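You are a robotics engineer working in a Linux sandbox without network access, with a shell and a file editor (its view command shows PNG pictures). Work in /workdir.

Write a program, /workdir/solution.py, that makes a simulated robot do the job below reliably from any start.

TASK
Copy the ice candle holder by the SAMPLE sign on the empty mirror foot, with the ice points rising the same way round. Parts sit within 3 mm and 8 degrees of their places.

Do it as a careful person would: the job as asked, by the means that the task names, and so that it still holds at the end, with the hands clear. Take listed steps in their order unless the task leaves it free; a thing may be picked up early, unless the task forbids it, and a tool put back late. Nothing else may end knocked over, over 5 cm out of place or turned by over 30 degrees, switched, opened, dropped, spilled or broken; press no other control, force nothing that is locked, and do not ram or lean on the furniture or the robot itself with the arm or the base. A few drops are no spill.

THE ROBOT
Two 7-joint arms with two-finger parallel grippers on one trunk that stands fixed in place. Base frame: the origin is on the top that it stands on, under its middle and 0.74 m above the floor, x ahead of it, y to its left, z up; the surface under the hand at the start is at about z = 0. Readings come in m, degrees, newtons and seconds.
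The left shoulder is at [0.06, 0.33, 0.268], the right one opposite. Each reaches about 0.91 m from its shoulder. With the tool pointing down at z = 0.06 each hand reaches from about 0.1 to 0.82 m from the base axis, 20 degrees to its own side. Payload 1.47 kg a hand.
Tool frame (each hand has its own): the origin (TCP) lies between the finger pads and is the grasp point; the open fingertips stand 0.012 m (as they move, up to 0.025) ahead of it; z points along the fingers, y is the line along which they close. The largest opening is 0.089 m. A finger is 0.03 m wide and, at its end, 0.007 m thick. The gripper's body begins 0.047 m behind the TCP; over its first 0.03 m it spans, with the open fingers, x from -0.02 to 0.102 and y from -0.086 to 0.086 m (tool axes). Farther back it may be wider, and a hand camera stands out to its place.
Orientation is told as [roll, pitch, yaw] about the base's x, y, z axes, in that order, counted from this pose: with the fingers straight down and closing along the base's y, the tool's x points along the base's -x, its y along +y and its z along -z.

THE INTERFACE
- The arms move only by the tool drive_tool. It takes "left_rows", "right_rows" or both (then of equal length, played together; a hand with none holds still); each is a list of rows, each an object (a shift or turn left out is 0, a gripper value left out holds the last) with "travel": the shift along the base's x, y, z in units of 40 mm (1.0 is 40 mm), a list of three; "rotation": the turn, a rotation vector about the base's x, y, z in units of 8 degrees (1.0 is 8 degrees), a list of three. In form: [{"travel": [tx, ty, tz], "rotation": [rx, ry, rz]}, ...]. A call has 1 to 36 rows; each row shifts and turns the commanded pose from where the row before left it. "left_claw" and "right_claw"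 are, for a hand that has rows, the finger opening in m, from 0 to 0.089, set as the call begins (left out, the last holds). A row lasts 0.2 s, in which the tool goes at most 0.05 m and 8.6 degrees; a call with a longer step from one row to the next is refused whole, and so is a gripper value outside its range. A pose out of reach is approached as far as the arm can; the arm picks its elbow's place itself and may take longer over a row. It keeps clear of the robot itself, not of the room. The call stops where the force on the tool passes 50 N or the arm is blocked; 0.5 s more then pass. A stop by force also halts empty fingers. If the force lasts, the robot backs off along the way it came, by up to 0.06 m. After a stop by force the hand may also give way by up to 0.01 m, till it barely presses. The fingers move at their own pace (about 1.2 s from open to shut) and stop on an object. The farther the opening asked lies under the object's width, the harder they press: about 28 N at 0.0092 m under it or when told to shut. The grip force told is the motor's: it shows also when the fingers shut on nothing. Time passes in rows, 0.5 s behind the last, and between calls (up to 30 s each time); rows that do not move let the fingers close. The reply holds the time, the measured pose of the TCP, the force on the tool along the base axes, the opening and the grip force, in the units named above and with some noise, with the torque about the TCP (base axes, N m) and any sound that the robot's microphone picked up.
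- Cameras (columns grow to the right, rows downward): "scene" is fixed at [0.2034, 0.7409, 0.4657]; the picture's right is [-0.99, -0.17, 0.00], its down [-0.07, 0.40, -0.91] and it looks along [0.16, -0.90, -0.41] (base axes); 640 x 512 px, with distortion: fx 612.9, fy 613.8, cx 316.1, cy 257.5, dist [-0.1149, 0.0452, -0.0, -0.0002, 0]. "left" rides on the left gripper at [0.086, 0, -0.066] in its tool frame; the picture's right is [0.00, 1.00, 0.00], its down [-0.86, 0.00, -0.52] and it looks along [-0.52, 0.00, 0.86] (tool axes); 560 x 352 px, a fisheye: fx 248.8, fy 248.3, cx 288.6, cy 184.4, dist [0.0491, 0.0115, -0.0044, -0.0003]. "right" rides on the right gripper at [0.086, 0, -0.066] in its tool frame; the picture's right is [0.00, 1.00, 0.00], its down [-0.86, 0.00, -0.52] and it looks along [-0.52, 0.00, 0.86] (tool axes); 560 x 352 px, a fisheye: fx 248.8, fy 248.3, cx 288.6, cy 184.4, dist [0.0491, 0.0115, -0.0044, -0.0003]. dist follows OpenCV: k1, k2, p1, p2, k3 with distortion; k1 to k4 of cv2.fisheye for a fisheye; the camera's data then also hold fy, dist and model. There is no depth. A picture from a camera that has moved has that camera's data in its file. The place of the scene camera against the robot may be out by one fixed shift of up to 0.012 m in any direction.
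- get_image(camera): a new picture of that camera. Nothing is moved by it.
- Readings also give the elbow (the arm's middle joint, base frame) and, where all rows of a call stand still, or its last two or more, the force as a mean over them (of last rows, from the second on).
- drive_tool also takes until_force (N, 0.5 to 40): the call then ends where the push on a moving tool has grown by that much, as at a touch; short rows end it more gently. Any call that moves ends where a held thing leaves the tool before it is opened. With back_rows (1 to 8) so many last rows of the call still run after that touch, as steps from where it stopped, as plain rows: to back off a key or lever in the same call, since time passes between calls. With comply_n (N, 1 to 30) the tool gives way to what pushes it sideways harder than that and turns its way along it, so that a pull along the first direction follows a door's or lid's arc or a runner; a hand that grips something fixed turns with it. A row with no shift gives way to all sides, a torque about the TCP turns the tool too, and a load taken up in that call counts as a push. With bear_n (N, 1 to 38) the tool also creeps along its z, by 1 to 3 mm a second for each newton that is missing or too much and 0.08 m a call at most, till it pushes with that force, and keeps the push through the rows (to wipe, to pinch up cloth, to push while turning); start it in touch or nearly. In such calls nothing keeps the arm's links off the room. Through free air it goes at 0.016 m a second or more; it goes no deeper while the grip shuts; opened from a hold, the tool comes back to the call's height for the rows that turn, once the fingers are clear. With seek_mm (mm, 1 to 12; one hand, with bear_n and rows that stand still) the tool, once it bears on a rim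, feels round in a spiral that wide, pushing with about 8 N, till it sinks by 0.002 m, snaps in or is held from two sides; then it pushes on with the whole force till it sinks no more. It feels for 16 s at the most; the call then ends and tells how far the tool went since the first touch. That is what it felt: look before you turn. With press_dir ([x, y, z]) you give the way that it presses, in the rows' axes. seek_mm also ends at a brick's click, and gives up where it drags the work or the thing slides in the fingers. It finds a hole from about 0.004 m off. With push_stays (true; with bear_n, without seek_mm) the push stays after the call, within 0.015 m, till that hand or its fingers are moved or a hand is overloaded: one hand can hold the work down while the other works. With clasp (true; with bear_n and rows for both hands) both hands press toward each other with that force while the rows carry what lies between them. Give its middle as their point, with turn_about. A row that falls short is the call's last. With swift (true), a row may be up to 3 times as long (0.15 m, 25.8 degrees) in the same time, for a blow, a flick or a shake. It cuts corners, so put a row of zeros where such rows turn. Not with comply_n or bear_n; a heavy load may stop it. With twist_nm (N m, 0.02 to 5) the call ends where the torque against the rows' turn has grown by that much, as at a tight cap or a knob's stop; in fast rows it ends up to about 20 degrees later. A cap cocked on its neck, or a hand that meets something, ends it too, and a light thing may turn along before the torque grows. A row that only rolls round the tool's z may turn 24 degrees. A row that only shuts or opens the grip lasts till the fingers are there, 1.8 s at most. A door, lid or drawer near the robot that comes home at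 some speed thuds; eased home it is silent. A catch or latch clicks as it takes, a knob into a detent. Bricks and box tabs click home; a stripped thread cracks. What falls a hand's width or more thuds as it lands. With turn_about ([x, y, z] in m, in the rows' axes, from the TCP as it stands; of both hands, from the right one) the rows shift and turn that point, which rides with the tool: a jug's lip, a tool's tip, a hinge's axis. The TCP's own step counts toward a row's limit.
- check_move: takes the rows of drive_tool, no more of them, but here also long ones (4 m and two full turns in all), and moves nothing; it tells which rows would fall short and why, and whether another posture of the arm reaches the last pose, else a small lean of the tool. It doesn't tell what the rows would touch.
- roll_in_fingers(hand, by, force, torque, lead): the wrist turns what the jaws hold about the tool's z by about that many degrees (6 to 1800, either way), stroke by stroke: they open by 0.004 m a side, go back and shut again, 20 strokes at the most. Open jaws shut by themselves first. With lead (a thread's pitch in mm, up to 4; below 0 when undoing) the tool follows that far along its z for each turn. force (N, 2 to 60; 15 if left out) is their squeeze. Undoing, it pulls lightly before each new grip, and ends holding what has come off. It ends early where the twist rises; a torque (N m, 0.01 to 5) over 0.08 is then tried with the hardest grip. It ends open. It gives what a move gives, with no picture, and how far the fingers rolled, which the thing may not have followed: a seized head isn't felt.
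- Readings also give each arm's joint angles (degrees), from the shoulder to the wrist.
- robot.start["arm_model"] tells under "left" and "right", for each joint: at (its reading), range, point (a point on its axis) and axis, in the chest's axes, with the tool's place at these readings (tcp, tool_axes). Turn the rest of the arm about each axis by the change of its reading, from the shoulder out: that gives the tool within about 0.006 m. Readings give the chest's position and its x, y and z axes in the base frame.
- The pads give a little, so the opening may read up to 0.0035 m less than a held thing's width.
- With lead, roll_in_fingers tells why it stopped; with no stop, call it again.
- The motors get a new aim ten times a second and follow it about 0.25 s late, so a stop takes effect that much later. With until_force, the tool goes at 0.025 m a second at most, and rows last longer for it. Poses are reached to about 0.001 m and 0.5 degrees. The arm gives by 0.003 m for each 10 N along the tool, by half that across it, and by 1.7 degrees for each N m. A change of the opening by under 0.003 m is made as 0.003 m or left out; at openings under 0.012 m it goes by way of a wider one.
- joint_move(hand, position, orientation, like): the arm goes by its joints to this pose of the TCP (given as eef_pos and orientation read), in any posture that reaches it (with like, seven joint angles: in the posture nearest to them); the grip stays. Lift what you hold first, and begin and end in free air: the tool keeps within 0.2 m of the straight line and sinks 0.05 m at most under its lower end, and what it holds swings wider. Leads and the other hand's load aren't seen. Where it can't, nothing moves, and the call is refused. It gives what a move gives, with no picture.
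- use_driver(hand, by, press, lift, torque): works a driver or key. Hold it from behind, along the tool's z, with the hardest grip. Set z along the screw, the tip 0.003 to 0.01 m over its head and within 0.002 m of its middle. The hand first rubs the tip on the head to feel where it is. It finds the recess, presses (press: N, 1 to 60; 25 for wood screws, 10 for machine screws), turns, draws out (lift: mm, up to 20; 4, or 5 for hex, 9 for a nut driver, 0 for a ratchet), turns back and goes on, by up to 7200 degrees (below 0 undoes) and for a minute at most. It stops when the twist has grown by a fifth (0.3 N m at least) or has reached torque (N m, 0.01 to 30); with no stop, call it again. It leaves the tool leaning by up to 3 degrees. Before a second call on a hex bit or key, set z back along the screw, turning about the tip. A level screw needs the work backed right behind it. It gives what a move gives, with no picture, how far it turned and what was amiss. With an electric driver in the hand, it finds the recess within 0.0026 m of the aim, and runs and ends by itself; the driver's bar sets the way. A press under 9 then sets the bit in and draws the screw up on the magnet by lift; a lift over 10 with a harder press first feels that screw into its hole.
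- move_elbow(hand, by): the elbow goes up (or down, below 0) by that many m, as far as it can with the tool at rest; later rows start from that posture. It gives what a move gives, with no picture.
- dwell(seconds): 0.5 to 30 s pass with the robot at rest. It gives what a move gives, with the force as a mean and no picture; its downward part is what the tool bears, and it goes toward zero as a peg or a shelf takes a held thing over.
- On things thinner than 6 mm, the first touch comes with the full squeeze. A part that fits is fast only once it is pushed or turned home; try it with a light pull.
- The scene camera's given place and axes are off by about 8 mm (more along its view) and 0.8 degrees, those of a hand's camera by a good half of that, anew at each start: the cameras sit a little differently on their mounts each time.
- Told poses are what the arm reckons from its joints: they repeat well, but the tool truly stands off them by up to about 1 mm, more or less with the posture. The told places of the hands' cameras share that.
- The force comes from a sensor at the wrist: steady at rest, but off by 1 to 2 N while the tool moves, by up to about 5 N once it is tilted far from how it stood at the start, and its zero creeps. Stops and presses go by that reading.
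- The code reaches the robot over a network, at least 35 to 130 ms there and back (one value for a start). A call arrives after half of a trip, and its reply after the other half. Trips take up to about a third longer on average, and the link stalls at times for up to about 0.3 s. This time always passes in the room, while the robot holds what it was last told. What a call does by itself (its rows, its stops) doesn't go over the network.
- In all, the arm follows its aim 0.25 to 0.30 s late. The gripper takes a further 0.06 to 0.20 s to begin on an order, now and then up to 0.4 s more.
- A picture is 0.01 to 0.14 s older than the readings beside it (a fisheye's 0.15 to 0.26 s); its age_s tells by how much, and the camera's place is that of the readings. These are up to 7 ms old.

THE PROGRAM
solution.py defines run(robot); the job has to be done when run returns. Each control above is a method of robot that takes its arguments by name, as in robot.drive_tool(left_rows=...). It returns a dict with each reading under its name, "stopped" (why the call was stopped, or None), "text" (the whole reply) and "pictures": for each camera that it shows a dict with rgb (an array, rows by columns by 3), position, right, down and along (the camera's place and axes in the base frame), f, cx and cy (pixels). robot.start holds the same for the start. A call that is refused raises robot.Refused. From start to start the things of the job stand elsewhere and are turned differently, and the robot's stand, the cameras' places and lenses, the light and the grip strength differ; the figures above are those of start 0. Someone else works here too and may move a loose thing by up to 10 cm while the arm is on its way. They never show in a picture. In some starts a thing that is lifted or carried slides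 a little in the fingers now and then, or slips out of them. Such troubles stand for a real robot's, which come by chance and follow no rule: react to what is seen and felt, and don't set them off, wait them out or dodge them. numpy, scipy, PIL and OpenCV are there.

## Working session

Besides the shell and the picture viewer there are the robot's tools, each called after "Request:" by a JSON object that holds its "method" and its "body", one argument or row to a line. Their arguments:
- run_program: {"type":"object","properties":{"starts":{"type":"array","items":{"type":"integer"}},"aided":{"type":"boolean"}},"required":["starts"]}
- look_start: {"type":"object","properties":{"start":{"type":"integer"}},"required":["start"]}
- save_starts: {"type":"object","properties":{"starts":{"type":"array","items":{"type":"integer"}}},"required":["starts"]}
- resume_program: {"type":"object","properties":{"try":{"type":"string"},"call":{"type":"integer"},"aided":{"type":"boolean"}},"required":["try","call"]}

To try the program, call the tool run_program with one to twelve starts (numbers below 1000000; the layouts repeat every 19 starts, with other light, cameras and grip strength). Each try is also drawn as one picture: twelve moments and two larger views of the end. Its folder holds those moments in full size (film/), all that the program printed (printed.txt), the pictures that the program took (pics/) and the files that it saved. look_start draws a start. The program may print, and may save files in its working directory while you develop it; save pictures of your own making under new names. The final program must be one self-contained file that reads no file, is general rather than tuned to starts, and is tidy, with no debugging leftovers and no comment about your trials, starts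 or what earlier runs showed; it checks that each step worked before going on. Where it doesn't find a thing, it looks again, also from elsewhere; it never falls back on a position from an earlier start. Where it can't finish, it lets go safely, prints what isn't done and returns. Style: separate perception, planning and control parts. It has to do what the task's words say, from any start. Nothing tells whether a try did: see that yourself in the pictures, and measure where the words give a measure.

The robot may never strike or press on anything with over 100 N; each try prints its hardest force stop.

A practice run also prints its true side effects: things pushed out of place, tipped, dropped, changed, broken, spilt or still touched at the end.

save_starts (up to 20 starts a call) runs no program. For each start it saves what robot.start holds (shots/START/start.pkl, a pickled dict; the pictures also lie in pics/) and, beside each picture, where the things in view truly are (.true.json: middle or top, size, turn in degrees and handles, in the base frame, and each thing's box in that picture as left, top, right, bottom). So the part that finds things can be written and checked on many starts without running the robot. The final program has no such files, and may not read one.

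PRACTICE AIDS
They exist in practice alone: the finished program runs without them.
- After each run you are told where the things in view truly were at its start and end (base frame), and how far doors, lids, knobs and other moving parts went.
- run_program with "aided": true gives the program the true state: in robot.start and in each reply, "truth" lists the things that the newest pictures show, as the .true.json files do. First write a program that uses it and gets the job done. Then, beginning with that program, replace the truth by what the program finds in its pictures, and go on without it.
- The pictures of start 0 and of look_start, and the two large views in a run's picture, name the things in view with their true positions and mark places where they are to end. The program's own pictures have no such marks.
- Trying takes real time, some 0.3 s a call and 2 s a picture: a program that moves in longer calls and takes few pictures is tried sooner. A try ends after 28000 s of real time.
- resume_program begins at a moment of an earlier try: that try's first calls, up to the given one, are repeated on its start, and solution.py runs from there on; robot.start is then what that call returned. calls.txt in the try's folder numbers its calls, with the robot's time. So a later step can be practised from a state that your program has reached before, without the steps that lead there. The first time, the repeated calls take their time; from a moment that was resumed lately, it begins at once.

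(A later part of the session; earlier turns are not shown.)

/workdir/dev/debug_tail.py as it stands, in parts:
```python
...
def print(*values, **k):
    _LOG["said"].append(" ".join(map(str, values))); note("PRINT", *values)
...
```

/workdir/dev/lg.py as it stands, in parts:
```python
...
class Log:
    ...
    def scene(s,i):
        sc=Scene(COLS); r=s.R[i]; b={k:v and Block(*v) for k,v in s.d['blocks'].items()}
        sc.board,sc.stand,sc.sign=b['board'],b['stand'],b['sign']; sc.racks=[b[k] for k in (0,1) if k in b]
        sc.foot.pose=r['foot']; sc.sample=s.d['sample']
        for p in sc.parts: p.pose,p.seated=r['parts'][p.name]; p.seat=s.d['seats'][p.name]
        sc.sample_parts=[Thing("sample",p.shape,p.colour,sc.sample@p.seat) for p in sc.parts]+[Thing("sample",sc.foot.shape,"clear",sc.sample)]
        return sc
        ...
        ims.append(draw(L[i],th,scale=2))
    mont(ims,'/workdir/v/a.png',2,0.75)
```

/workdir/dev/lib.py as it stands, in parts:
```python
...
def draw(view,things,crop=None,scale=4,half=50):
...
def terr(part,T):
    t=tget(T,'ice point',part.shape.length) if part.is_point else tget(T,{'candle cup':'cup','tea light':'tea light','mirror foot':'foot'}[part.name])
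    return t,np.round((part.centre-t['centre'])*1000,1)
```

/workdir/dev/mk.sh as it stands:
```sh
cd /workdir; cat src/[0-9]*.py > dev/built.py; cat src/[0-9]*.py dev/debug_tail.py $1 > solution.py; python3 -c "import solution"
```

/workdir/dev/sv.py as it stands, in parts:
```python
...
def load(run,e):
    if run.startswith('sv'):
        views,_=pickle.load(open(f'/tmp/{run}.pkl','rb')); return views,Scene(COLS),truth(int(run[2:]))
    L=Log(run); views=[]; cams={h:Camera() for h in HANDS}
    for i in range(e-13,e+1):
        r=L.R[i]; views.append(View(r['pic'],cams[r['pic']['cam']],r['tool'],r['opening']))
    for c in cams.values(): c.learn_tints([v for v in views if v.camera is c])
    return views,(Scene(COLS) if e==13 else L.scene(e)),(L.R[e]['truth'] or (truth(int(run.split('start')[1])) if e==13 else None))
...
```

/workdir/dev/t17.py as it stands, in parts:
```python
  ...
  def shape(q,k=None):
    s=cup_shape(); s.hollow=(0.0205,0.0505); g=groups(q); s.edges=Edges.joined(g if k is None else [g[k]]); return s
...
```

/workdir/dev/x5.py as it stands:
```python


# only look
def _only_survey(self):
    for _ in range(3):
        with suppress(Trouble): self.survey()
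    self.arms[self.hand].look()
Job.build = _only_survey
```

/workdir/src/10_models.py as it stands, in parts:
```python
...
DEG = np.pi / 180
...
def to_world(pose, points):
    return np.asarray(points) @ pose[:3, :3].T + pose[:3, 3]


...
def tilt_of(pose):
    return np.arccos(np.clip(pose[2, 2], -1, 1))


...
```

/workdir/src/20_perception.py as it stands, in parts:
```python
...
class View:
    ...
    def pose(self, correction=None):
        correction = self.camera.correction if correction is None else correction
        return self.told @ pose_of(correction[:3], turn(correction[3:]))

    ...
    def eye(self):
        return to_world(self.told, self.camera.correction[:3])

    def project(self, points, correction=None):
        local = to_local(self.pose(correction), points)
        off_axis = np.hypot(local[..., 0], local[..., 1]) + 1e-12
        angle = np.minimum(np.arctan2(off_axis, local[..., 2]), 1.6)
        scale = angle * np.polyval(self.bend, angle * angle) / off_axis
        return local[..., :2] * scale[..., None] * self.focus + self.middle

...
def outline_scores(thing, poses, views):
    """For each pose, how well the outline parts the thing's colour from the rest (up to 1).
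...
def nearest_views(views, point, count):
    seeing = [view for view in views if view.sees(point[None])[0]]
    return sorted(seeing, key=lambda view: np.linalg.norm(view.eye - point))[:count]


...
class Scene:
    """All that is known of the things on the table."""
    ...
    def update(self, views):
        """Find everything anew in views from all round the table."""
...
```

Request:
{"method": "run_program", "body": {
  "starts": [110,111,112,113,114,115,116,117,118,119]
}}

```text
start 110: the program ran to its end; ended at 682 s after 393 calls; force stops 0; side effects: none; picture: runs/036_start110/film.png
truly, at the start (base frame, m): empty mirror foot middle [0.375, 0.002, 0.02], turned -88.0 degrees; stemmed candle cup middle [0.481, -0.203, 0.039], turned -139.0 degrees; purple tea light middle [0.405, -0.265, 0.028], turned -30.0 degrees; clear ice point middle [0.189, 0.154, 0.021], turned 81.0 degrees; teal ice point middle [0.193, 0.223, 0.027], turned 121.0 degrees; clear ice point middle [0.206, -0.165, 0.033], turned 41.0 degrees; teal ice point middle [0.174, 0.113, 0.01], turned -103.0 degrees; clear ice point middle [0.317, -0.245, 0.057], turned -88.0 degrees; teal ice point middle [0.314, -0.125, 0.063], turned -88.0 degrees; finished ice candle holder middle [0.46, 0.169, 0.064], turned -88.0 degrees; sample sign middle [0.344, 0.196, 0.022], turned -88.0 degrees; goblet stand middle [0.429, -0.132, 0.018], turned -88.0 degrees; blue project board middle [0.385, 0.002, 0.004], turned -88.0 degrees; right ice rack middle [0.315, -0.185, 0.016], turned -88.0 degrees; left ice rack middle [0.27, 0.164, 0.016], turned -88.0 degrees
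truly, at the end (base frame, m): empty mirror foot middle [0.375, 0.002, 0.02], turned -88.0 degrees; stemmed candle cup middle [0.375, 0.002, 0.05], turned -143.0 degrees; purple tea light middle [0.375, 0.002, 0.09], turned -22.0 degrees; clear ice point middle [0.333, 0.025, 0.04], turned 92.0 degrees; teal ice point middle [0.373, 0.05, 0.046], turned 152.0 degrees; clear ice point middle [0.416, 0.027, 0.052], turned -28.0 degrees; teal ice point middle [0.417, -0.021, 0.058], turned -28.0 degrees; clear ice point middle [0.376, -0.046, 0.064], turned -89.0 degrees; teal ice point middle [0.334, -0.023, 0.07], turned -89.0 degrees; red tape gun middle [0.162, 0.699, 0.029], turned 10.0 degrees; sample sign middle [0.344, 0.196, 0.022], turned -88.0 degrees; right ice rack middle [0.315, -0.185, 0.016], turned -88.0 degrees; finished ice candle holder middle [0.46, 0.169, 0.064], turned -88.0 degrees
Setback: the left arm was stopped on its way.
Setback: the tea light slipped out of the fingers.
The candle holder is built.

start 111: the program ran to its end; ended at 478 s after 295 calls; force stops 0; side effects: none; picture: runs/036_start111/film.png
truly, at the start (base frame, m): empty mirror foot middle [0.358, 0.029, 0.02], turned -91.0 degrees; stemmed candle cup middle [0.473, -0.221, 0.039], turned -128.0 degrees; purple tea light middle [0.352, -0.247, 0.028], turned -110.0 degrees; clear ice point middle [0.26, 0.196, 0.033], turned -91.0 degrees; teal ice point middle [0.308, 0.284, 0.035], turned -94.0 degrees; clear ice point middle [0.291, -0.155, 0.045], turned -91.0 degrees; teal ice point middle [0.229, 0.076, 0.047], turned -114.0 degrees; clear ice point middle [0.29, -0.215, 0.057], turned -91.0 degrees; teal ice point middle [0.291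, -0.095, 0.063], turned -91.0 degrees; finished ice candle holder middle [0.45, 0.193, 0.064], turned -91.0 degrees; sample sign middle [0.335, 0.225, 0.022], turned -91.0 degrees; left ice rack middle [0.26, 0.196, 0.016], turned -91.0 degrees; blue project board middle [0.368, 0.029, 0.004], turned -91.0 degrees; right ice rack middle [0.291, -0.155, 0.016], turned -91.0 degrees; goblet stand middle [0.406, -0.106, 0.018], turned -91.0 degrees
truly, at the end (base frame, m): empty mirror foot middle [0.358, 0.029, 0.02], turned -91.0 degrees; stemmed candle cup middle [0.358, 0.029, 0.05], turned -128.0 degrees; purple tea light middle [0.358, 0.03, 0.09], turned -111.0 degrees; clear ice point middle [0.316, 0.054, 0.04], turned -90.0 degrees; teal ice point middle [0.358, 0.078, 0.046], turned -91.0 degrees; clear ice point middle [0.399, 0.053, 0.052], turned -90.0 degrees; teal ice point middle [0.399, 0.005, 0.058], turned -91.0 degrees; clear ice point middle [0.357, -0.018, 0.064], turned -91.0 degrees; teal ice point middle [0.316, 0.006, 0.07], turned -91.0 degrees; red tape gun middle [0.162, 0.699, 0.029], turned 10.0 degrees; sample sign middle [0.335, 0.225, 0.022], turned -91.0 degrees; finished ice candle holder middle [0.45, 0.193, 0.064], turned -91.0 degrees
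Setback: the 90 mm clear ice point slipped out of the fingers.
The candle holder is built.

start 112: the program ran to its end; ended at 532 s after 318 calls; force stops 0; side effects: none; picture: runs/036_start112/film.png
truly, at the start (base frame, m): empty mirror foot middle [0.354, 0.025, 0.02], turned -89.0 degrees; stemmed candle cup middle [0.501, -0.155, 0.039], turned -169.0 degrees; purple tea light middle [0.392, -0.295, 0.025], turned -76.0 degrees; clear ice point middle [0.215, 0.196, 0.029], turned 162.0 degrees; teal ice point middle [0.26, 0.325, 0.035], turned -137.0 degrees; clear ice point middle [0.234, -0.128, 0.041], turned 76.0 degrees; teal ice point middle [0.212, 0.132, 0.047], turned 37.0 degrees; clear ice point middle [0.292, -0.22, 0.057], turned -89.0 degrees; teal ice point middle [0.29, -0.1, 0.063], turned -89.0 degrees; finished ice candle holder middle [0.442, 0.191, 0.064], turned -89.0 degrees; sample sign middle [0.327, 0.22, 0.022], turned -89.0 degrees; goblet stand middle [0.405, -0.109, 0.018], turned -89.0 degrees; left ice rack middle [0.252, 0.189, 0.016], turned -89.0 degrees; right ice rack middle [0.291, -0.16, 0.016], turned -89.0 degrees; blue project board middle [0.364, 0.026, 0.004], turned -89.0 degrees
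truly, at the end (base frame, m): empty mirror foot middle [0.354, 0.026, 0.02], turned -90.0 degrees; stemmed candle cup middle [0.354, 0.026, 0.05], turned -124.0 degrees; purple tea light middle [0.354, 0.026, 0.09], turned -74.0 degrees; clear ice point middle [0.312, 0.049, 0.04], turned 150.0 degrees; teal ice point middle [0.354, 0.074, 0.046], turned -150.0 degrees; clear ice point middle [0.395, 0.05, 0.052], turned 90.0 degrees; teal ice point middle [0.396, 0.002, 0.058], turned 30.0 degrees; clear ice point middle [0.354, -0.022, 0.064], turned -90.0 degrees; teal ice point middle [0.312, 0.001, 0.07], turned -90.0 degrees; red tape gun middle [0.162, 0.699, 0.029], turned 10.0 degrees; sample sign middle [0.327, 0.22, 0.022], turned -89.0 degrees; finished ice candle holder middle [0.442, 0.191, 0.064], turned -89.0 degrees
Setback: the candle cup slipped out of the fingers.
The candle holder is built.

start 113: the program ran to its end; ended at 519 s after 314 calls; force stops 0; side effects: none; picture: runs/036_start113/film.png
truly, at the start (base frame, m): empty mirror foot middle [0.323, -0.018, 0.02], turned -88.0 degrees; stemmed candle cup middle [0.467, -0.263, 0.039], turned -71.0 degrees; purple tea light middle [0.461, -0.192, 0.028], turned 118.0 degrees; clear ice point middle [0.141, 0.176, 0.021], turned 136.0 degrees; teal ice point middle [0.139, 0.242, 0.027], turned -130.0 degrees; clear ice point middle [0.191, -0.234, 0.041], turned 37.0 degrees; teal ice point middle [0.174, 0.108, 0.047], turned 49.0 degrees; clear ice point middle [0.265, -0.265, 0.057], turned -88.0 degrees; teal ice point middle [0.262, -0.145, 0.063], turned -88.0 degrees; finished ice candle holder middle [0.408, 0.149, 0.064], turned -88.0 degrees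; goblet stand middle [0.377, -0.152, 0.018], turned -88.0 degrees; sample sign middle [0.292, 0.176, 0.022], turned -88.0 degrees; right ice rack middle [0.264, -0.205, 0.016], turned -88.0 degrees; left ice rack middle [0.218, 0.143, 0.016], turned -88.0 degrees; blue project board middle [0.333, -0.018, 0.004], turned -88.0 degrees
truly, at the end (base frame, m): empty mirror foot middle [0.323, -0.018, 0.02], turned -88.0 degrees; stemmed candle cup middle [0.323, -0.018, 0.05], turned -74.0 degrees; purple tea light middle [0.324, -0.018, 0.09], turned 118.0 degrees; clear ice point middle [0.281, 0.004, 0.04], turned 152.0 degrees; teal ice point middle [0.321, 0.03, 0.046], turned -88.0 degrees; clear ice point middle [0.364, 0.006, 0.052], turned -29.0 degrees; teal ice point middle [0.365, -0.041, 0.058], turned 32.0 degrees; clear ice point middle [0.325, -0.066, 0.064], turned -149.0 degrees; teal ice point middle [0.282, -0.044, 0.07], turned -89.0 degrees; red tape gun middle [0.112, 0.649, 0.029], turned 10.0 degrees; right ice rack middle [0.263, -0.205, 0.016], turned -88.0 degrees
Setback: neither hand can take the 42 mm clear ice point.
The candle holder is built.

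start 114: the program ran to its end; ended at 1728 s after 837 calls; force stops 0; side effects: none; picture: runs/036_start114/film.png
truly, at the start (base frame, m): empty mirror foot middle [0.352, 0.019, 0.02], turned -95.0 degrees; stemmed candle cup middle [0.468, -0.132, 0.039], turned -71.0 degrees; purple tea light middle [0.418, -0.246, 0.028], turned 95.0 degrees; clear ice point middle [0.267, 0.193, 0.033], turned -95.0 degrees; teal ice point middle [0.225, 0.236, 0.035], turned -48.0 degrees; clear ice point middle [0.23, -0.142, 0.041], turned 133.0 degrees; teal ice point middle [0.166, 0.127, 0.01], turned 82.0 degrees; clear ice point middle [0.265, -0.219, 0.057], turned -95.0 degrees; teal ice point middle [0.276, -0.099, 0.063], turned -95.0 degrees; finished ice candle holder middle [0.457, 0.175, 0.064], turned -95.0 degrees; sample sign middle [0.345, 0.216, 0.022], turned -95.0 degrees; goblet stand middle [0.39, -0.12, 0.018], turned -95.0 degrees; left ice rack middle [0.267, 0.193, 0.016], turned -95.0 degrees; blue project board middle [0.362, 0.018, 0.004], turned -95.0 degrees; right ice rack middle [0.271, -0.159, 0.016], turned -95.0 degrees
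truly, at the end (base frame, m): empty mirror foot middle [0.352, 0.019, 0.02], turned -95.0 degrees; stemmed candle cup middle [0.352, 0.019, 0.05], turned 29.0 degrees; purple tea light middle [0.353, 0.02, 0.09], turned 83.0 degrees; clear ice point middle [0.313, 0.047, 0.04], turned -95.0 degrees; teal ice point middle [0.356, 0.067, 0.046], turned -35.0 degrees; clear ice point middle [0.395, 0.04, 0.052], turned 145.0 degrees; teal ice point middle [0.391, -0.008, 0.058], turned 85.0 degrees; clear ice point middle [0.348, -0.028, 0.064], turned -97.0 degrees; teal ice point middle [0.308, -0.001, 0.07], turned -96.0 degrees; red tape gun middle [0.162, 0.699, 0.029], turned 10.0 degrees; sample sign middle [0.345, 0.216, 0.022], turned -95.0 degrees; finished ice candle holder middle [0.457, 0.176, 0.064], turned -95.0 degrees
Setback: the candle cup slipped out of the fingers.
Setback: the candle cup is not in sight.
Setback: the candle cup is not in sight.
Setback: the candle cup is not in sight.
Setback: the candle cup is not in sight.
Setback: the candle cup is not in sight.
Setback: the candle cup is not in sight.
Setback: the candle cup is not in sight.
Setback: the candle cup is not in sight.
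Setback: the candle cup does not go into its seat.
Setback: the 90 mm clear ice point slipped out of the fingers.
The candle holder is built.

start 115: the program ran to its end; ended at 579 s after 333 calls; force stops 0; side effects: none; picture: runs/036_start115/film.png
truly, at the start (base frame, m): empty mirror foot middle [0.362, -0.04, 0.02], turned -91.0 degrees; stemmed candle cup middle [0.506, -0.217, 0.039], turned -167.0 degrees; purple tea light middle [0.361, -0.304, 0.028], turned -178.0 degrees; clear ice point middle [0.176, 0.2, 0.021], turned -152.0 degrees; teal ice point middle [0.297, 0.304, 0.01], turned -69.0 degrees; clear ice point middle [0.219, -0.204, 0.041], turned 56.0 degrees; teal ice point middle [0.163, 0.088, 0.039], turned 132.0 degrees; clear ice point middle [0.294, -0.285, 0.057], turned -91.0 degrees; teal ice point middle [0.295, -0.165, 0.063], turned -91.0 degrees; finished ice candle holder middle [0.454, 0.124, 0.064], turned -91.0 degrees; goblet stand middle [0.41, -0.176, 0.018], turned -91.0 degrees; sample sign middle [0.339, 0.155, 0.022], turned -91.0 degrees; right ice rack middle [0.295, -0.225, 0.016], turned -91.0 degrees; left ice rack middle [0.264, 0.126, 0.016], turned -91.0 degrees; blue project board middle [0.372, -0.041, 0.004], turned -91.0 degrees
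truly, at the end (base frame, m): empty mirror foot middle [0.362, -0.04, 0.02], turned -91.0 degrees; stemmed candle cup middle [0.361, -0.04, 0.05], turned -162.0 degrees; purple tea light middle [0.361, -0.04, 0.09], turned -176.0 degrees; clear ice point middle [0.32, -0.016, 0.04], turned 90.0 degrees; teal ice point middle [0.362, 0.008, 0.046], turned -91.0 degrees; clear ice point middle [0.403, -0.017, 0.052], turned 150.0 degrees; teal ice point middle [0.403, -0.065, 0.058], turned 89.0 degrees; clear ice point middle [0.361, -0.089, 0.064], turned -91.0 degrees; teal ice point middle [0.32, -0.064, 0.07], turned -91.0 degrees; red tape gun middle [0.162, 0.649, 0.029], turned 10.0 degrees; right ice rack middle [0.295, -0.225, 0.016], turned -90.0 degrees; goblet stand middle [0.41, -0.176, 0.018], turned -91.0 degrees
Setback: the tea light is no longer where it was.
The candle holder is built.

start 116: the program ran to its end; ended at 689 s after 497 calls; force stops 0; side effects: none; picture: runs/036_start116/film.png
truly, at the start (base frame, m): empty mirror foot middle [0.325, -0.096, 0.02], turned -89.0 degrees; stemmed candle cup middle [0.442, -0.139, 0.039], turned -177.0 degrees; purple tea light middle [0.433, -0.308, 0.028], turned -104.0 degrees; clear ice point middle [0.145, 0.068, 0.01], turned 122.0 degrees; teal ice point middle [0.145, 0.103, 0.01], turned -82.0 degrees; clear ice point middle [0.154, -0.291, 0.033], turned -178.0 degrees; teal ice point middle [0.144, -0.017, 0.039], turned -180.0 degrees; clear ice point middle [0.264, -0.342, 0.057], turned -89.0 degrees; teal ice point middle [0.262, -0.222, 0.063], turned -89.0 degrees; finished ice candle holder middle [0.413, 0.07, 0.064], turned -89.0 degrees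; blue project board middle [0.335, -0.096, 0.004], turned -89.0 degrees; sample sign middle [0.298, 0.099, 0.022], turned -89.0 degrees; goblet stand middle [0.377, -0.23, 0.018], turned -89.0 degrees; right ice rack middle [0.263, -0.282, 0.016], turned -89.0 degrees; left ice rack middle [0.223, 0.068, 0.016], turned -89.0 degrees
truly, at the end (base frame, m): empty mirror foot middle [0.325, -0.096, 0.02], turned -89.0 degrees; stemmed candle cup middle [0.326, -0.096, 0.05], turned 177.0 degrees; purple tea light middle [0.326, -0.095, 0.09], turned -99.0 degrees; clear ice point middle [0.284, -0.072, 0.04], turned -89.0 degrees; teal ice point middle [0.325, -0.048, 0.046], turned 30.0 degrees; clear ice point middle [0.367, -0.071, 0.052], turned 151.0 degrees; teal ice point middle [0.367, -0.12, 0.058], turned 151.0 degrees; clear ice point middle [0.326, -0.144, 0.064], turned -150.0 degrees; teal ice point middle [0.284, -0.12, 0.07], turned -30.0 degrees; right ice rack middle [0.263, -0.282, 0.016], turned -89.0 degrees; red tape gun middle [0.112, 0.599, 0.029], turned 10.0 degrees; goblet stand middle [0.377, -0.23, 0.018], turned -89.0 degrees
Setback: the 102 mm teal ice point slipped out of the fingers.
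The candle holder is built.

start 117: the program ran to its end; ended at 424 s after 251 calls; force stops 0; side effects: none; picture: runs/036_start117/film.png
truly, at the start (base frame, m): empty mirror foot middle [0.363, 0.015, 0.02], turned -90.0 degrees; stemmed candle cup middle [0.365, -0.214, 0.039], turned 98.0 degrees; purple tea light middle [0.482, -0.243, 0.028], turned -142.0 degrees; clear ice point middle [0.194, 0.119, 0.021], turned -3.0 degrees; teal ice point middle [0.196, 0.255, 0.027], turned 131.0 degrees; clear ice point middle [0.201, -0.136, 0.033], turned 173.0 degrees; teal ice point middle [0.264, 0.078, 0.047], turned -156.0 degrees; clear ice point middle [0.298, -0.23, 0.057], turned -90.0 degrees; teal ice point middle [0.298, -0.11, 0.063], turned -90.0 degrees; finished ice candle holder middle [0.453, 0.18, 0.064], turned -90.0 degrees; sample sign middle [0.338, 0.21, 0.022], turned -90.0 degrees; goblet stand middle [0.413, -0.12, 0.018], turned -90.0 degrees; right ice rack middle [0.298, -0.17, 0.016], turned -90.0 degrees; left ice rack middle [0.263, 0.18, 0.016], turned -90.0 degrees; blue project board middle [0.373, 0.015, 0.004], turned -90.0 degrees
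truly, at the end (base frame, m): empty mirror foot middle [0.363, 0.015, 0.02], turned -90.0 degrees; stemmed candle cup middle [0.363, 0.015, 0.05], turned 92.0 degrees; purple tea light middle [0.364, 0.015, 0.09], turned -147.0 degrees; clear ice point middle [0.322, 0.039, 0.04], turned -30.0 degrees; teal ice point middle [0.363, 0.064, 0.046], turned 150.0 degrees; clear ice point middle [0.404, 0.039, 0.052], turned 151.0 degrees; teal ice point middle [0.405, -0.009, 0.058], turned -150.0 degrees; clear ice point middle [0.363, -0.033, 0.064], turned -91.0 degrees; teal ice point middle [0.321, -0.009, 0.07], turned -91.0 degrees; red tape gun middle [0.162, 0.699, 0.029], turned 10.0 degrees; sample sign middle [0.338, 0.21, 0.022], turned -90.0 degrees; finished ice candle holder middle [0.453, 0.18, 0.064], turned -90.0 degrees
The candle holder is built.

start 118: the program ran to its end; ended at 414 s after 252 calls; force stops 0; side effects: none; picture: runs/036_start118/film.png
truly, at the start (base frame, m): empty mirror foot middle [0.363, 0.013, 0.02], turned -89.0 degrees; stemmed candle cup middle [0.406, -0.254, 0.039], turned 162.0 degrees; purple tea light middle [0.496, -0.242, 0.028], turned 53.0 degrees; clear ice point middle [0.304, 0.136, 0.029], turned -13.0 degrees; teal ice point middle [0.277, 0.314, 0.035], turned -116.0 degrees; clear ice point middle [0.224, -0.157, 0.041], turned 3.0 degrees; teal ice point middle [0.221, 0.114, 0.047], turned -19.0 degrees; clear ice point middle [0.301, -0.233, 0.057], turned -89.0 degrees; teal ice point middle [0.299, -0.113, 0.063], turned -89.0 degrees; goblet stand middle [0.415, -0.122, 0.018], turned -89.0 degrees; finished ice candle holder middle [0.451, 0.179, 0.064],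 turned -89.0 degrees; right ice rack middle [0.3, -0.173, 0.016], turned -89.0 degrees; blue project board middle [0.373, 0.013, 0.004], turned -89.0 degrees; sample sign middle [0.336, 0.207, 0.022], turned -89.0 degrees; left ice rack middle [0.261, 0.177, 0.016], turned -89.0 degrees
truly, at the end (base frame, m): empty mirror foot middle [0.363, 0.013, 0.02], turned -89.0 degrees; stemmed candle cup middle [0.363, 0.013, 0.05], turned 158.0 degrees; purple tea light middle [0.364, 0.013, 0.09], turned 45.0 degrees; clear ice point middle [0.321, 0.037, 0.04], turned -28.0 degrees; teal ice point middle [0.362, 0.061, 0.046], turned -89.0 degrees; clear ice point middle [0.404, 0.038, 0.052], turned -29.0 degrees; teal ice point middle [0.405, -0.011, 0.058], turned -29.0 degrees; clear ice point middle [0.364, -0.035, 0.064], turned -150.0 degrees; teal ice point middle [0.322, -0.012, 0.07], turned -90.0 degrees; red tape gun middle [0.162, 0.699, 0.029], turned 10.0 degrees; sample sign middle [0.336, 0.207, 0.022], turned -89.0 degrees; finished ice candle holder middle [0.451, 0.179, 0.064], turned -89.0 degrees
The candle holder is built.

start 119: the program ran to its end; ended at 466 s after 276 calls; force stops 0; side effects: none; picture: runs/036_start119/film.png
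truly, at the start (base frame, m): empty mirror foot middle [0.405, -0.014, 0.02], turned 87.0 degrees; stemmed candle cup middle [0.464, -0.289, 0.039], turned -57.0 degrees; purple tea light middle [0.511, -0.13, 0.028], turned -126.0 degrees; clear ice point middle [0.177, 0.153, 0.01], turned 101.0 degrees; teal ice point middle [0.241, 0.284, 0.035], turned 135.0 degrees; clear ice point middle [0.227, -0.201, 0.041], turned 168.0 degrees; teal ice point middle [0.223, 0.075, 0.047], turned -49.0 degrees; clear ice point middle [0.315, -0.267, 0.057], turned -87.0 degrees; teal ice point middle [0.308, -0.147, 0.063], turned -87.0 degrees; goblet stand middle [0.424, -0.15, 0.018], turned -87.0 degrees; finished ice candle holder middle [0.446, 0.151, 0.064], turned -87.0 degrees; sample sign middle [0.329, 0.175, 0.022], turned -87.0 degrees; right ice rack middle [0.312, -0.207, 0.016], turned -87.0 degrees; left ice rack middle [0.256, 0.14, 0.016], turned -87.0 degrees; blue project board middle [0.376, -0.018, 0.004], turned -87.0 degrees
truly, at the end (base frame, m): empty mirror foot middle [0.405, -0.014, 0.02], turned 87.0 degrees; stemmed candle cup middle [0.405, -0.014, 0.05], turned -50.0 degrees; purple tea light middle [0.405, -0.014, 0.09], turned -131.0 degrees; clear ice point middle [0.365, 0.012, 0.04], turned 147.0 degrees; teal ice point middle [0.407, 0.034, 0.046], turned 87.0 degrees; clear ice point middle [0.447, 0.008, 0.052], turned 87.0 degrees; teal ice point middle [0.445, -0.041, 0.058], turned -33.0 degrees; clear ice point middle [0.402, -0.062, 0.064], turned -94.0 degrees; teal ice point middle [0.362, -0.036, 0.07], turned -93.0 degrees; red tape gun middle [0.162, 0.649, 0.029], turned 10.0 degrees; right ice rack middle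 [0.312, -0.207, 0.016], turned -87.0 degrees
The candle holder is built.
```

```bash
cd /workdir && ls runs/036_start114 runs/036_start114/film; ls runs/036_start114/pics | head -6; ls runs/036_start114/pics | wc -l; cat runs/036_start114/pics/$(ls runs/036_start114/pics | grep json | sed -n 10p); head -12 runs/036_start114/calls.txt; grep -n -i "stop\|left the" runs/036_start114/calls.txt | head
```

```text
runs/036_start114:
calls.txt
film
film.png
pics
printed.txt
solution.py

runs/036_start114/film:
00_0s.png
01_42s.png
02_105s.png
03_153s.png
04_225s.png
05_347s.png
06_541s.png
07_886s.png
08_1059s.png
09_1265s.png
10_1558s.png
11_1728s.png
000_left.json
000_left.png
000_right.json
000_right.png
000_scene.json
000_scene.png
520
{"position": [0.3787, 0.3699, 0.3009], "right": [0.8685, -0.4957, 0.0005], "down": [-0.4762, -0.8341, 0.2786], "along": [-0.1377, -0.2422, -0.9605], "f": 248.8, "cx": 288.6, "cy": 184.4, "fy": 248.3, "dist": [0.0491, 0.0115, -0.0044, -0.0003], "model": "fisheye", "age_s": 0.182}1 6.4 s drive_tool
2 7.5 s move_elbow
3 9.4 s drive_tool
4 9.5 s get_image
5 12.4 s drive_tool
6 12.6 s get_image
7 14.7 s drive_tool
8 14.8 s get_image
9 17.3 s drive_tool
10 17.4 s get_image
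11 20.3 s drive_tool
12 20.5 s get_image
```

View /workdir/runs/036_start114/film.png

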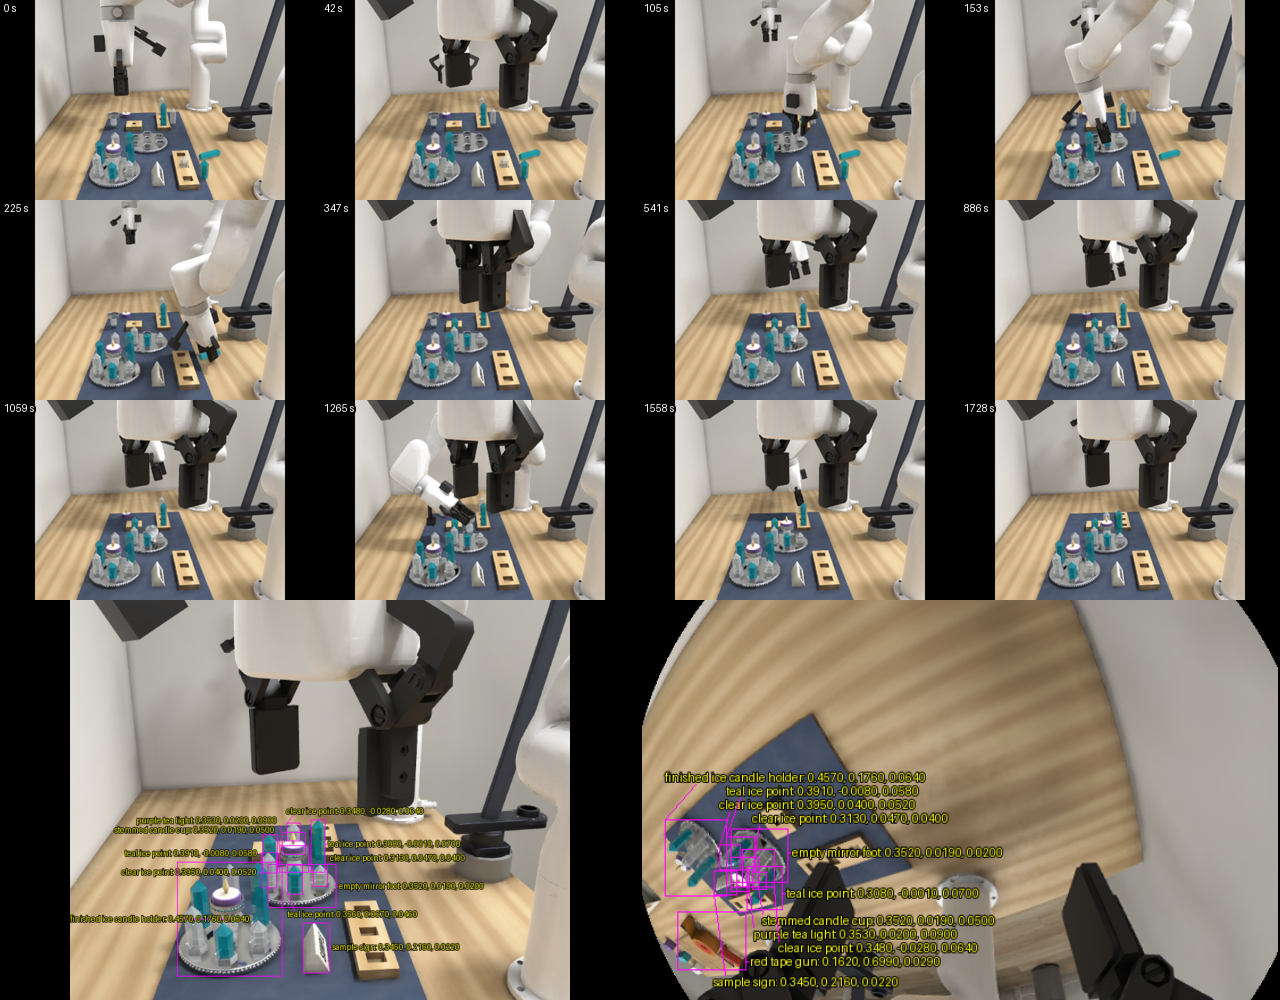

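```bash
cd /workdir && awk '$2>335 && $2<420' runs/036_start114/calls.txt | tr '\n' ';'; sed -i 's/range(3)/range(4)/' dev/x5.py; sh dev/mk.sh dev/x5.py
```

```text
182 336.3 s drive_tool;183 338.4 s drive_tool;184 339.2 s drive_tool;185 341.1 s drive_tool;186 342.4 s drive_tool;187 342.5 s get_image;188 346.9 s drive_tool;189 347.1 s check_move;190 347.2 s check_move;191 350.9 s drive_tool;192 351.1 s get_image;193 352.7 s drive_tool;194 354.3 s drive_tool;195 354.5 s get_image;196 355.9 s drive_tool;197 358.0 s drive_tool;198 359.9 s drive_tool;199 360.7 s drive_tool;200 363.6 s drive_tool;201 364.0 s check_move;202 367.0 s drive_tool;203 367.2 s get_image;204 369.4 s drive_tool;205 374.9 s drive_tool;206 375.0 s get_image;207 377.9 s drive_tool;208 378.1 s get_image;209 380.2 s drive_tool;210 380.4 s get_image;211 382.9 s drive_tool;212 383.0 s get_image;213 384.1 s move_elbow;214 387.0 s drive_tool;215 387.1 s get_image;216 388.7 s move_elbow;217 390.8 s drive_tool;218 390.9 s get_image;219 393.4 s drive_tool;220 393.6 s get_image;221 396.1 s drive_tool;222 397.4 s move_elbow;223 403.5 s drive_tool;224 403.6 s get_image;225 406.5 s drive_tool;226 406.7 s get_image;227 408.8 s drive_tool;228 408.9 s get_image;229 411.4 s drive_tool;230 411.6 s get_image;231 414.4 s drive_tool;232 414.6 s get_image;233 416.1 s move_elbow;234 418.1 s drive_tool;235 418.3 s get_image;
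```

Request:
{"method": "resume_program", "body": {
  "try": "036_start114",
  "call": 205,
  "aided": true
}}

```text
start 114: the program ran to its end; ended at 722 s after 139 calls; force stops 0; side effects: none; picture: runs/037_start114/film.png
truly, at the start (base frame, m): empty mirror foot middle [0.352, 0.019, 0.02], turned -95.0 degrees; stemmed candle cup middle [0.468, -0.132, 0.039], turned -71.0 degrees; purple tea light middle [0.418, -0.246, 0.028], turned 95.0 degrees; clear ice point middle [0.267, 0.193, 0.033], turned -95.0 degrees; teal ice point middle [0.225, 0.236, 0.035], turned -48.0 degrees; clear ice point middle [0.23, -0.142, 0.041], turned 133.0 degrees; teal ice point middle [0.166, 0.127, 0.01], turned 82.0 degrees; clear ice point middle [0.265, -0.219, 0.057], turned -95.0 degrees; teal ice point middle [0.276, -0.099, 0.063], turned -95.0 degrees; finished ice candle holder middle [0.457, 0.175, 0.064], turned -95.0 degrees; sample sign middle [0.345, 0.216, 0.022], turned -95.0 degrees; goblet stand middle [0.39, -0.12, 0.018], turned -95.0 degrees; left ice rack middle [0.267, 0.193, 0.016], turned -95.0 degrees; blue project board middle [0.362, 0.018, 0.004], turned -95.0 degrees; right ice rack middle [0.271, -0.159, 0.016], turned -95.0 degrees
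truly, at the end (base frame, m): empty mirror foot middle [0.352, 0.019, 0.02], turned -95.0 degrees; stemmed candle cup middle [0.333, 0.027, 0.04], turned -6.0 degrees; purple tea light middle [0.418, -0.246, 0.028], turned 95.0 degrees; clear ice point middle [0.313, 0.047, 0.04], turned -95.0 degrees; teal ice point middle [0.356, 0.067, 0.046], turned -35.0 degrees; clear ice point middle [0.395, 0.039, 0.052], turned 145.0 degrees; teal ice point middle [0.391, -0.008, 0.058], turned 85.0 degrees; clear ice point middle [0.265, -0.219, 0.057], turned -95.0 degrees; teal ice point middle [0.276, -0.099, 0.063], turned -95.0 degrees; red tape gun middle [0.162, 0.699, 0.029], turned 10.0 degrees; sample sign middle [0.345, 0.216, 0.022], turned -95.0 degrees; finished ice candle holder middle [0.457, 0.175, 0.064], turned -95.0 degrees
real 718 s, 57 pictures Not done. Not in place: 90 mm clear ice point, 102 mm teal ice point, candle cup, tea light.
```

```bash
cd /workdir && grep "cup\|candle cu" runs/037_start114/notes.txt | cut -c1-200; cd dev; export OMP_NUM_THREADS=1; cat > t51.py <<'EOF'
from lg import *
ims=[]
for a in sys.argv[1:]:
    run,e,k=a.split(':'); e=int(e); k=int(k)
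    L=Log(run); sc=L.scene(min(e+1,len(L.R)-1)); p=sc.parts[k]; t,_=terr(replace(p,pose=np.eye(4)),L.R[e]['truth']); c=np.array(t['centre']); print(run,c*1000,t, sc.foot.centre*1000)
    for v in nearest_views([L[i] for i in range(e-13,e+1)],c,10):
        u=v.project(c); im=cv2.getRectSubPix(v.rgb,(110,110),tuple(map(float,u))); ims.append(cv2.resize(np.uint8(im),None,fx=3,fy=3,interpolation=cv2.INTER_CUBIC))
cv2.imwrite('/workdir/v/a.png',np.vstack([np.hstack(ims[i:i+5]) for i in range(0,len(ims)-4,5)])[...,::-1])
EOF
python3 t51.py 037_start114:13:6
```

```text
  434 v13 first pass candle cup 0.65
  434 v13 found candle cu at [332.3 28.0 37.0] tilt 68.6 | err [-0.67 1.0 -3.0] true tilt 72
  517 v27 first pass candle cup 0.65
  517 v27 found candle cup nowhere
  603 v41 first pass candle cup 0.65
  603 v41 found candle cup nowhere
  688 v55 first pass candle cup 0.65
  688 v55 found candle cup nowhere
  722 v56 PRINT Not done. Not in place: 90 mm clear ice point, 102 mm teal ice point, candle cup, tea light.
037_start114 [333.  27.  40.] {'name': 'stemmed candle cup', 'centre': [0.333, 0.027, 0.04], 'size': [0.045, 0.045, 0.061], 'yaw': -6.0, 'tilt': 72, 'foot_top_z': [0.001, 0.078]} [351.52  18.99  20.25]
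```

View /workdir/v/a.png

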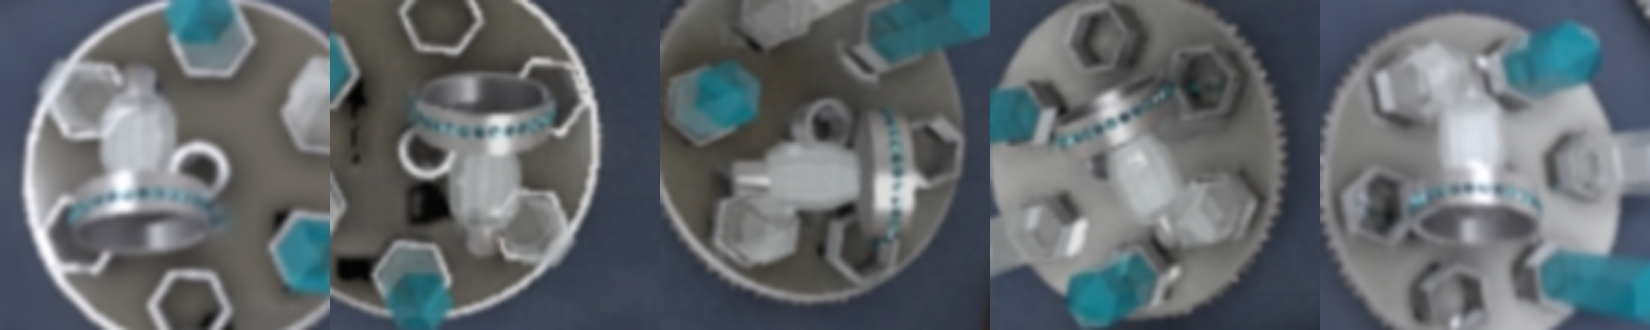

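```bash
cd /workdir/dev; export OMP_NUM_THREADS=1; cat > t52.py <<'EOF'
from sv import *
def go(run,e,k):
    views,sc,T=load(run,e); p=sc.parts[k]; out=[]
    odd=Scene.odd_sightings
    def spy(s,h,part,o):
        r=odd(s,h,part,o)
        for tag,l in (('first',o),('odd',r)):
            for m,seen in l:
                if seen.pose is not None and part is p: out.append(f'   {tag} {terr(seen,T)[1]} {tilt_of(seen.pose)/DEG:.0f} {m:.2f} outline {outline_scores(p,seen.pose[None],nearest_views(views,seen.centre,7))}')
        return r
    Scene.odd_sightings=spy; sc.update(views); Scene.odd_sightings=odd
    return f'{run} {e} {p.name}\n'+'\n'.join(out)
if __name__=='__main__':
    jobs=[(a.split(':')[0],int(a.split(':')[1]),int(a.split(':')[2])) for a in sys.argv[1:]]
    with Pool(2) as p:
        for r in p.starmap(go,jobs): print(r)
EOF
python3 t52.py 037_start114:13:6 037_start114:27:6 037_start114:41:6 037_start114:55:6
cat > t53.py <<'EOF'
from sv import *
ims=[]
for run,e in (('037_start114',13),('020_start42',13),('023_start64',13)):
    views,sc,T=load(run,e); Scene.find_parts=lambda s,h: 0; sc.update(views); p=sc.cup; pose=Log(run).scene(14).cup.pose; c=to_world(pose,p.shape.centre)
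    row=[[],[],[]]
    for v in nearest_views(views,c,7):
        u=tuple(map(float,v.project(c))); row[0].append(draw(v,[(p.shape,pose)],c,2.5,45))
        for r,m in zip(row[1:],('clear','teal')): r.append(cv2.cvtColor(cv2.resize(np.uint8(255*cv2.getRectSubPix(v.masks[m],(90,90),u)),(225,225)),cv2.COLOR_GRAY2BGR))
    ims+=[np.hstack(r+[r[0]*0]*(7-len(r))) for r in row]
cv2.imwrite('/workdir/v/a.png',np.vstack(ims))
EOF
python3 t53.py
```

```text
037_start114 13 candle cup
   first [-3.5  2.9  3.5] 59 0.39 outline [0.22]
   first [ -69.9 -243.9    2.4] 0 0.36 outline [0.24]
   first [-11.   14.    7.7] 99 0.48 outline [0.22]
   first [60.9 10.5 18.7] 180 0.45 outline [0.26]
   first [  64.9 -283.   -14.4] 50 0.31 outline [0.22]
   first [  79.9 -251.5  -11. ] 102 0.32 outline [0.17]
   first [  82.1 -272.6  -12.2] 61 0.44 outline [0.33]
   first [62.5 11.7  9. ] 180 0.41 outline [0.19]
   odd [-0.3 -0.1  0.2] 73 0.59 outline [0.17]
   odd [ -69.6 -246.1   -5.6] 158 0.43 outline [0.15]
   odd [-11.9  13.    6.9] 129 0.47 outline [0.24]
   odd [61.2  9.4 15.6] 165 0.53 outline [0.28]
   odd [  63.3 -279.6  -11.8] 118 0.41 outline [0.21]
   odd [  82.2 -269.9   -8.1] 137 0.54 outline [0.29]
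   odd [  84.4 -270.8  -10.4] 124 0.60 outline [0.33]
   odd [61.1  9.3 17.1] 165 0.56 outline [0.28]
   odd [-9.8 -6.4  5.2] 2 0.24 outline [0.08]
037_start114 27 candle cup
   first [-2.4  0.5  3.2] 48 0.38 outline [0.25]
   first [ -68.1 -242.9    2.5] 0 0.34 outline [0.25]
   first [-11.1  14.5   7.2] 96 0.47 outline [0.25]
   first [  65.  -282.6  -13.6] 51 0.28 outline [0.19]
   first [-20.3  -7.7   6.9] 114 0.39 outline [0.15]
   first [  76.  -249.6   -9.8] 98 0.27 outline [0.15]
   first [  81.  -273.8  -13.8] 61 0.38 outline [0.27]
   odd [-0.2  0.2  0.2] 74 0.61 outline [0.22]
   odd [ -67.8 -247.5   -3.9] 165 0.43 outline [0.18]
   odd [-10.5  15.4   7.7] 129 0.47 outline [0.2]
   odd [  64.7 -277.3  -18.3] 101 0.38 outline [0.17]
   odd [-16.6   0.7  14.2] 142 0.46 outline [0.19]
   odd [  78.2 -264.5   -7.5] 154 0.52 outline [0.25]
   odd [  85.5 -270.6  -10.8] 133 0.56 outline [0.28]
   odd [ -1.3 -39.3   5.9] 1 0.16 outline [-0.01]
037_start114 41 candle cup
   first [ -69.  -247.7    2.6] 0 0.29 outline [0.21]
   first [-2.8  0.6  3. ] 50 0.33 outline [0.17]
   first [  64.3 -280.9  -14.5] 52 0.28 outline [0.19]
   first [  80.3 -273.5  -13.6] 64 0.39 outline [0.25]
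   first [  74.2 -250.8  -11.3] 99 0.28 outline [0.15]
   first [ 103.9 -264.4  -12.7] 78 0.25 outline [0.16]
   first [-10.2  11.1   7.7] 93 0.43 outline [0.18]
   odd [ -68.5 -252.4   -2.5] 156 0.43 outline [0.2]
   odd [-0.3  0.  -0.1] 73 0.60 outline [0.2]
   odd [  62.6 -281.6   -8.2] 105 0.36 outline [0.19]
   odd [  81.2 -272.4  -10.5] 125 0.53 outline [0.26]
   odd [  80.6 -264.    -4.7] 160 0.50 outline [0.27]
   odd [ 103.1 -264.6  -10.8] 58 0.30 outline [0.2]
   odd [-14.4  14.5   7.7] 114 0.45 outline [0.19]
   odd [ -8.2 -31.9   7.1] 4 0.14 outline [0.]
037_start114 55 candle cup
   first [-3.8  5.5  3.9] 70 0.46 outline [0.22]
   first [-11.6  14.7   6.3] 95 0.47 outline [0.23]
   first [ -65.9 -243.9    2.5] 0 0.37 outline [0.24]
   first [  82.  -272.4  -12. ] 62 0.43 outline [0.3]
   first [  79.  -252.3   -8.7] 98 0.36 outline [0.2]
   first [  68.8 -288.3  -14.7] 51 0.34 outline [0.23]
   first [61.1 10.5 18.7] 180 0.45 outline [0.25]
   first [62.1 10.6  9. ] 180 0.44 outline [0.19]
   odd [-0.2 -0.1  0.1] 73 0.62 outline [0.18]
   odd [-12.5  14.8   4.2] 92 0.49 outline [0.21]
   odd [ -67.6 -247.7   -4.4] 165 0.44 outline [0.19]
   odd [  82.3 -272.6  -11. ] 120 0.61 outline [0.34]
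   odd [  79.7 -265.1   -6.1] 140 0.53 outline [0.26]
   odd [  68.4 -287.6  -15.2] 105 0.29 outline [0.15]
   odd [61.3  9.4 16.6] 164 0.57 outline [0.31]
   odd [61.4  9.5 16.4] 164 0.58 outline [0.3]
   odd [-0.2  8.   6.2] 2 0.31 outline [0.14]Traceback (most recent call last):
  File "/workdir/dev/t53.py", line 4, in <module>
    views,sc,T=load(run,e); Scene.find_parts=lambda s,h: 0; sc.update(views); p=sc.cup; pose=Log(run).scene(14).cup.pose; c=to_world(pose,p.shape.centre)
                                                                                                                            ~~~~~~~~^^^^^^^^^^^^^^^^^^^^^
  File "/workdir/dev/built.py", line 126, in to_world
    return np.asarray(points) @ pose[:3, :3].T + pose[:3, 3]
                                ~~~~^^^^^^^^
TypeError: 'NoneType' object is not subscriptable
```

View /workdir/v/a.png

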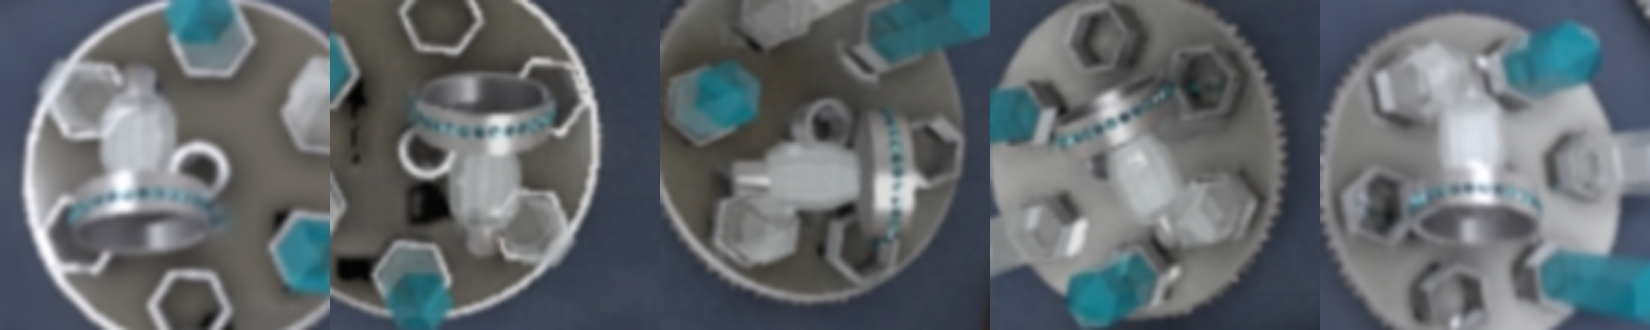

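```bash
cd /workdir/dev; export OMP_NUM_THREADS=1; sed -i "s/('020_start42',13),('023_start64',13)/('020_start42',13),('028_start64',13)/" t53.py; python3 t53.py
```

```text
(no output)
```

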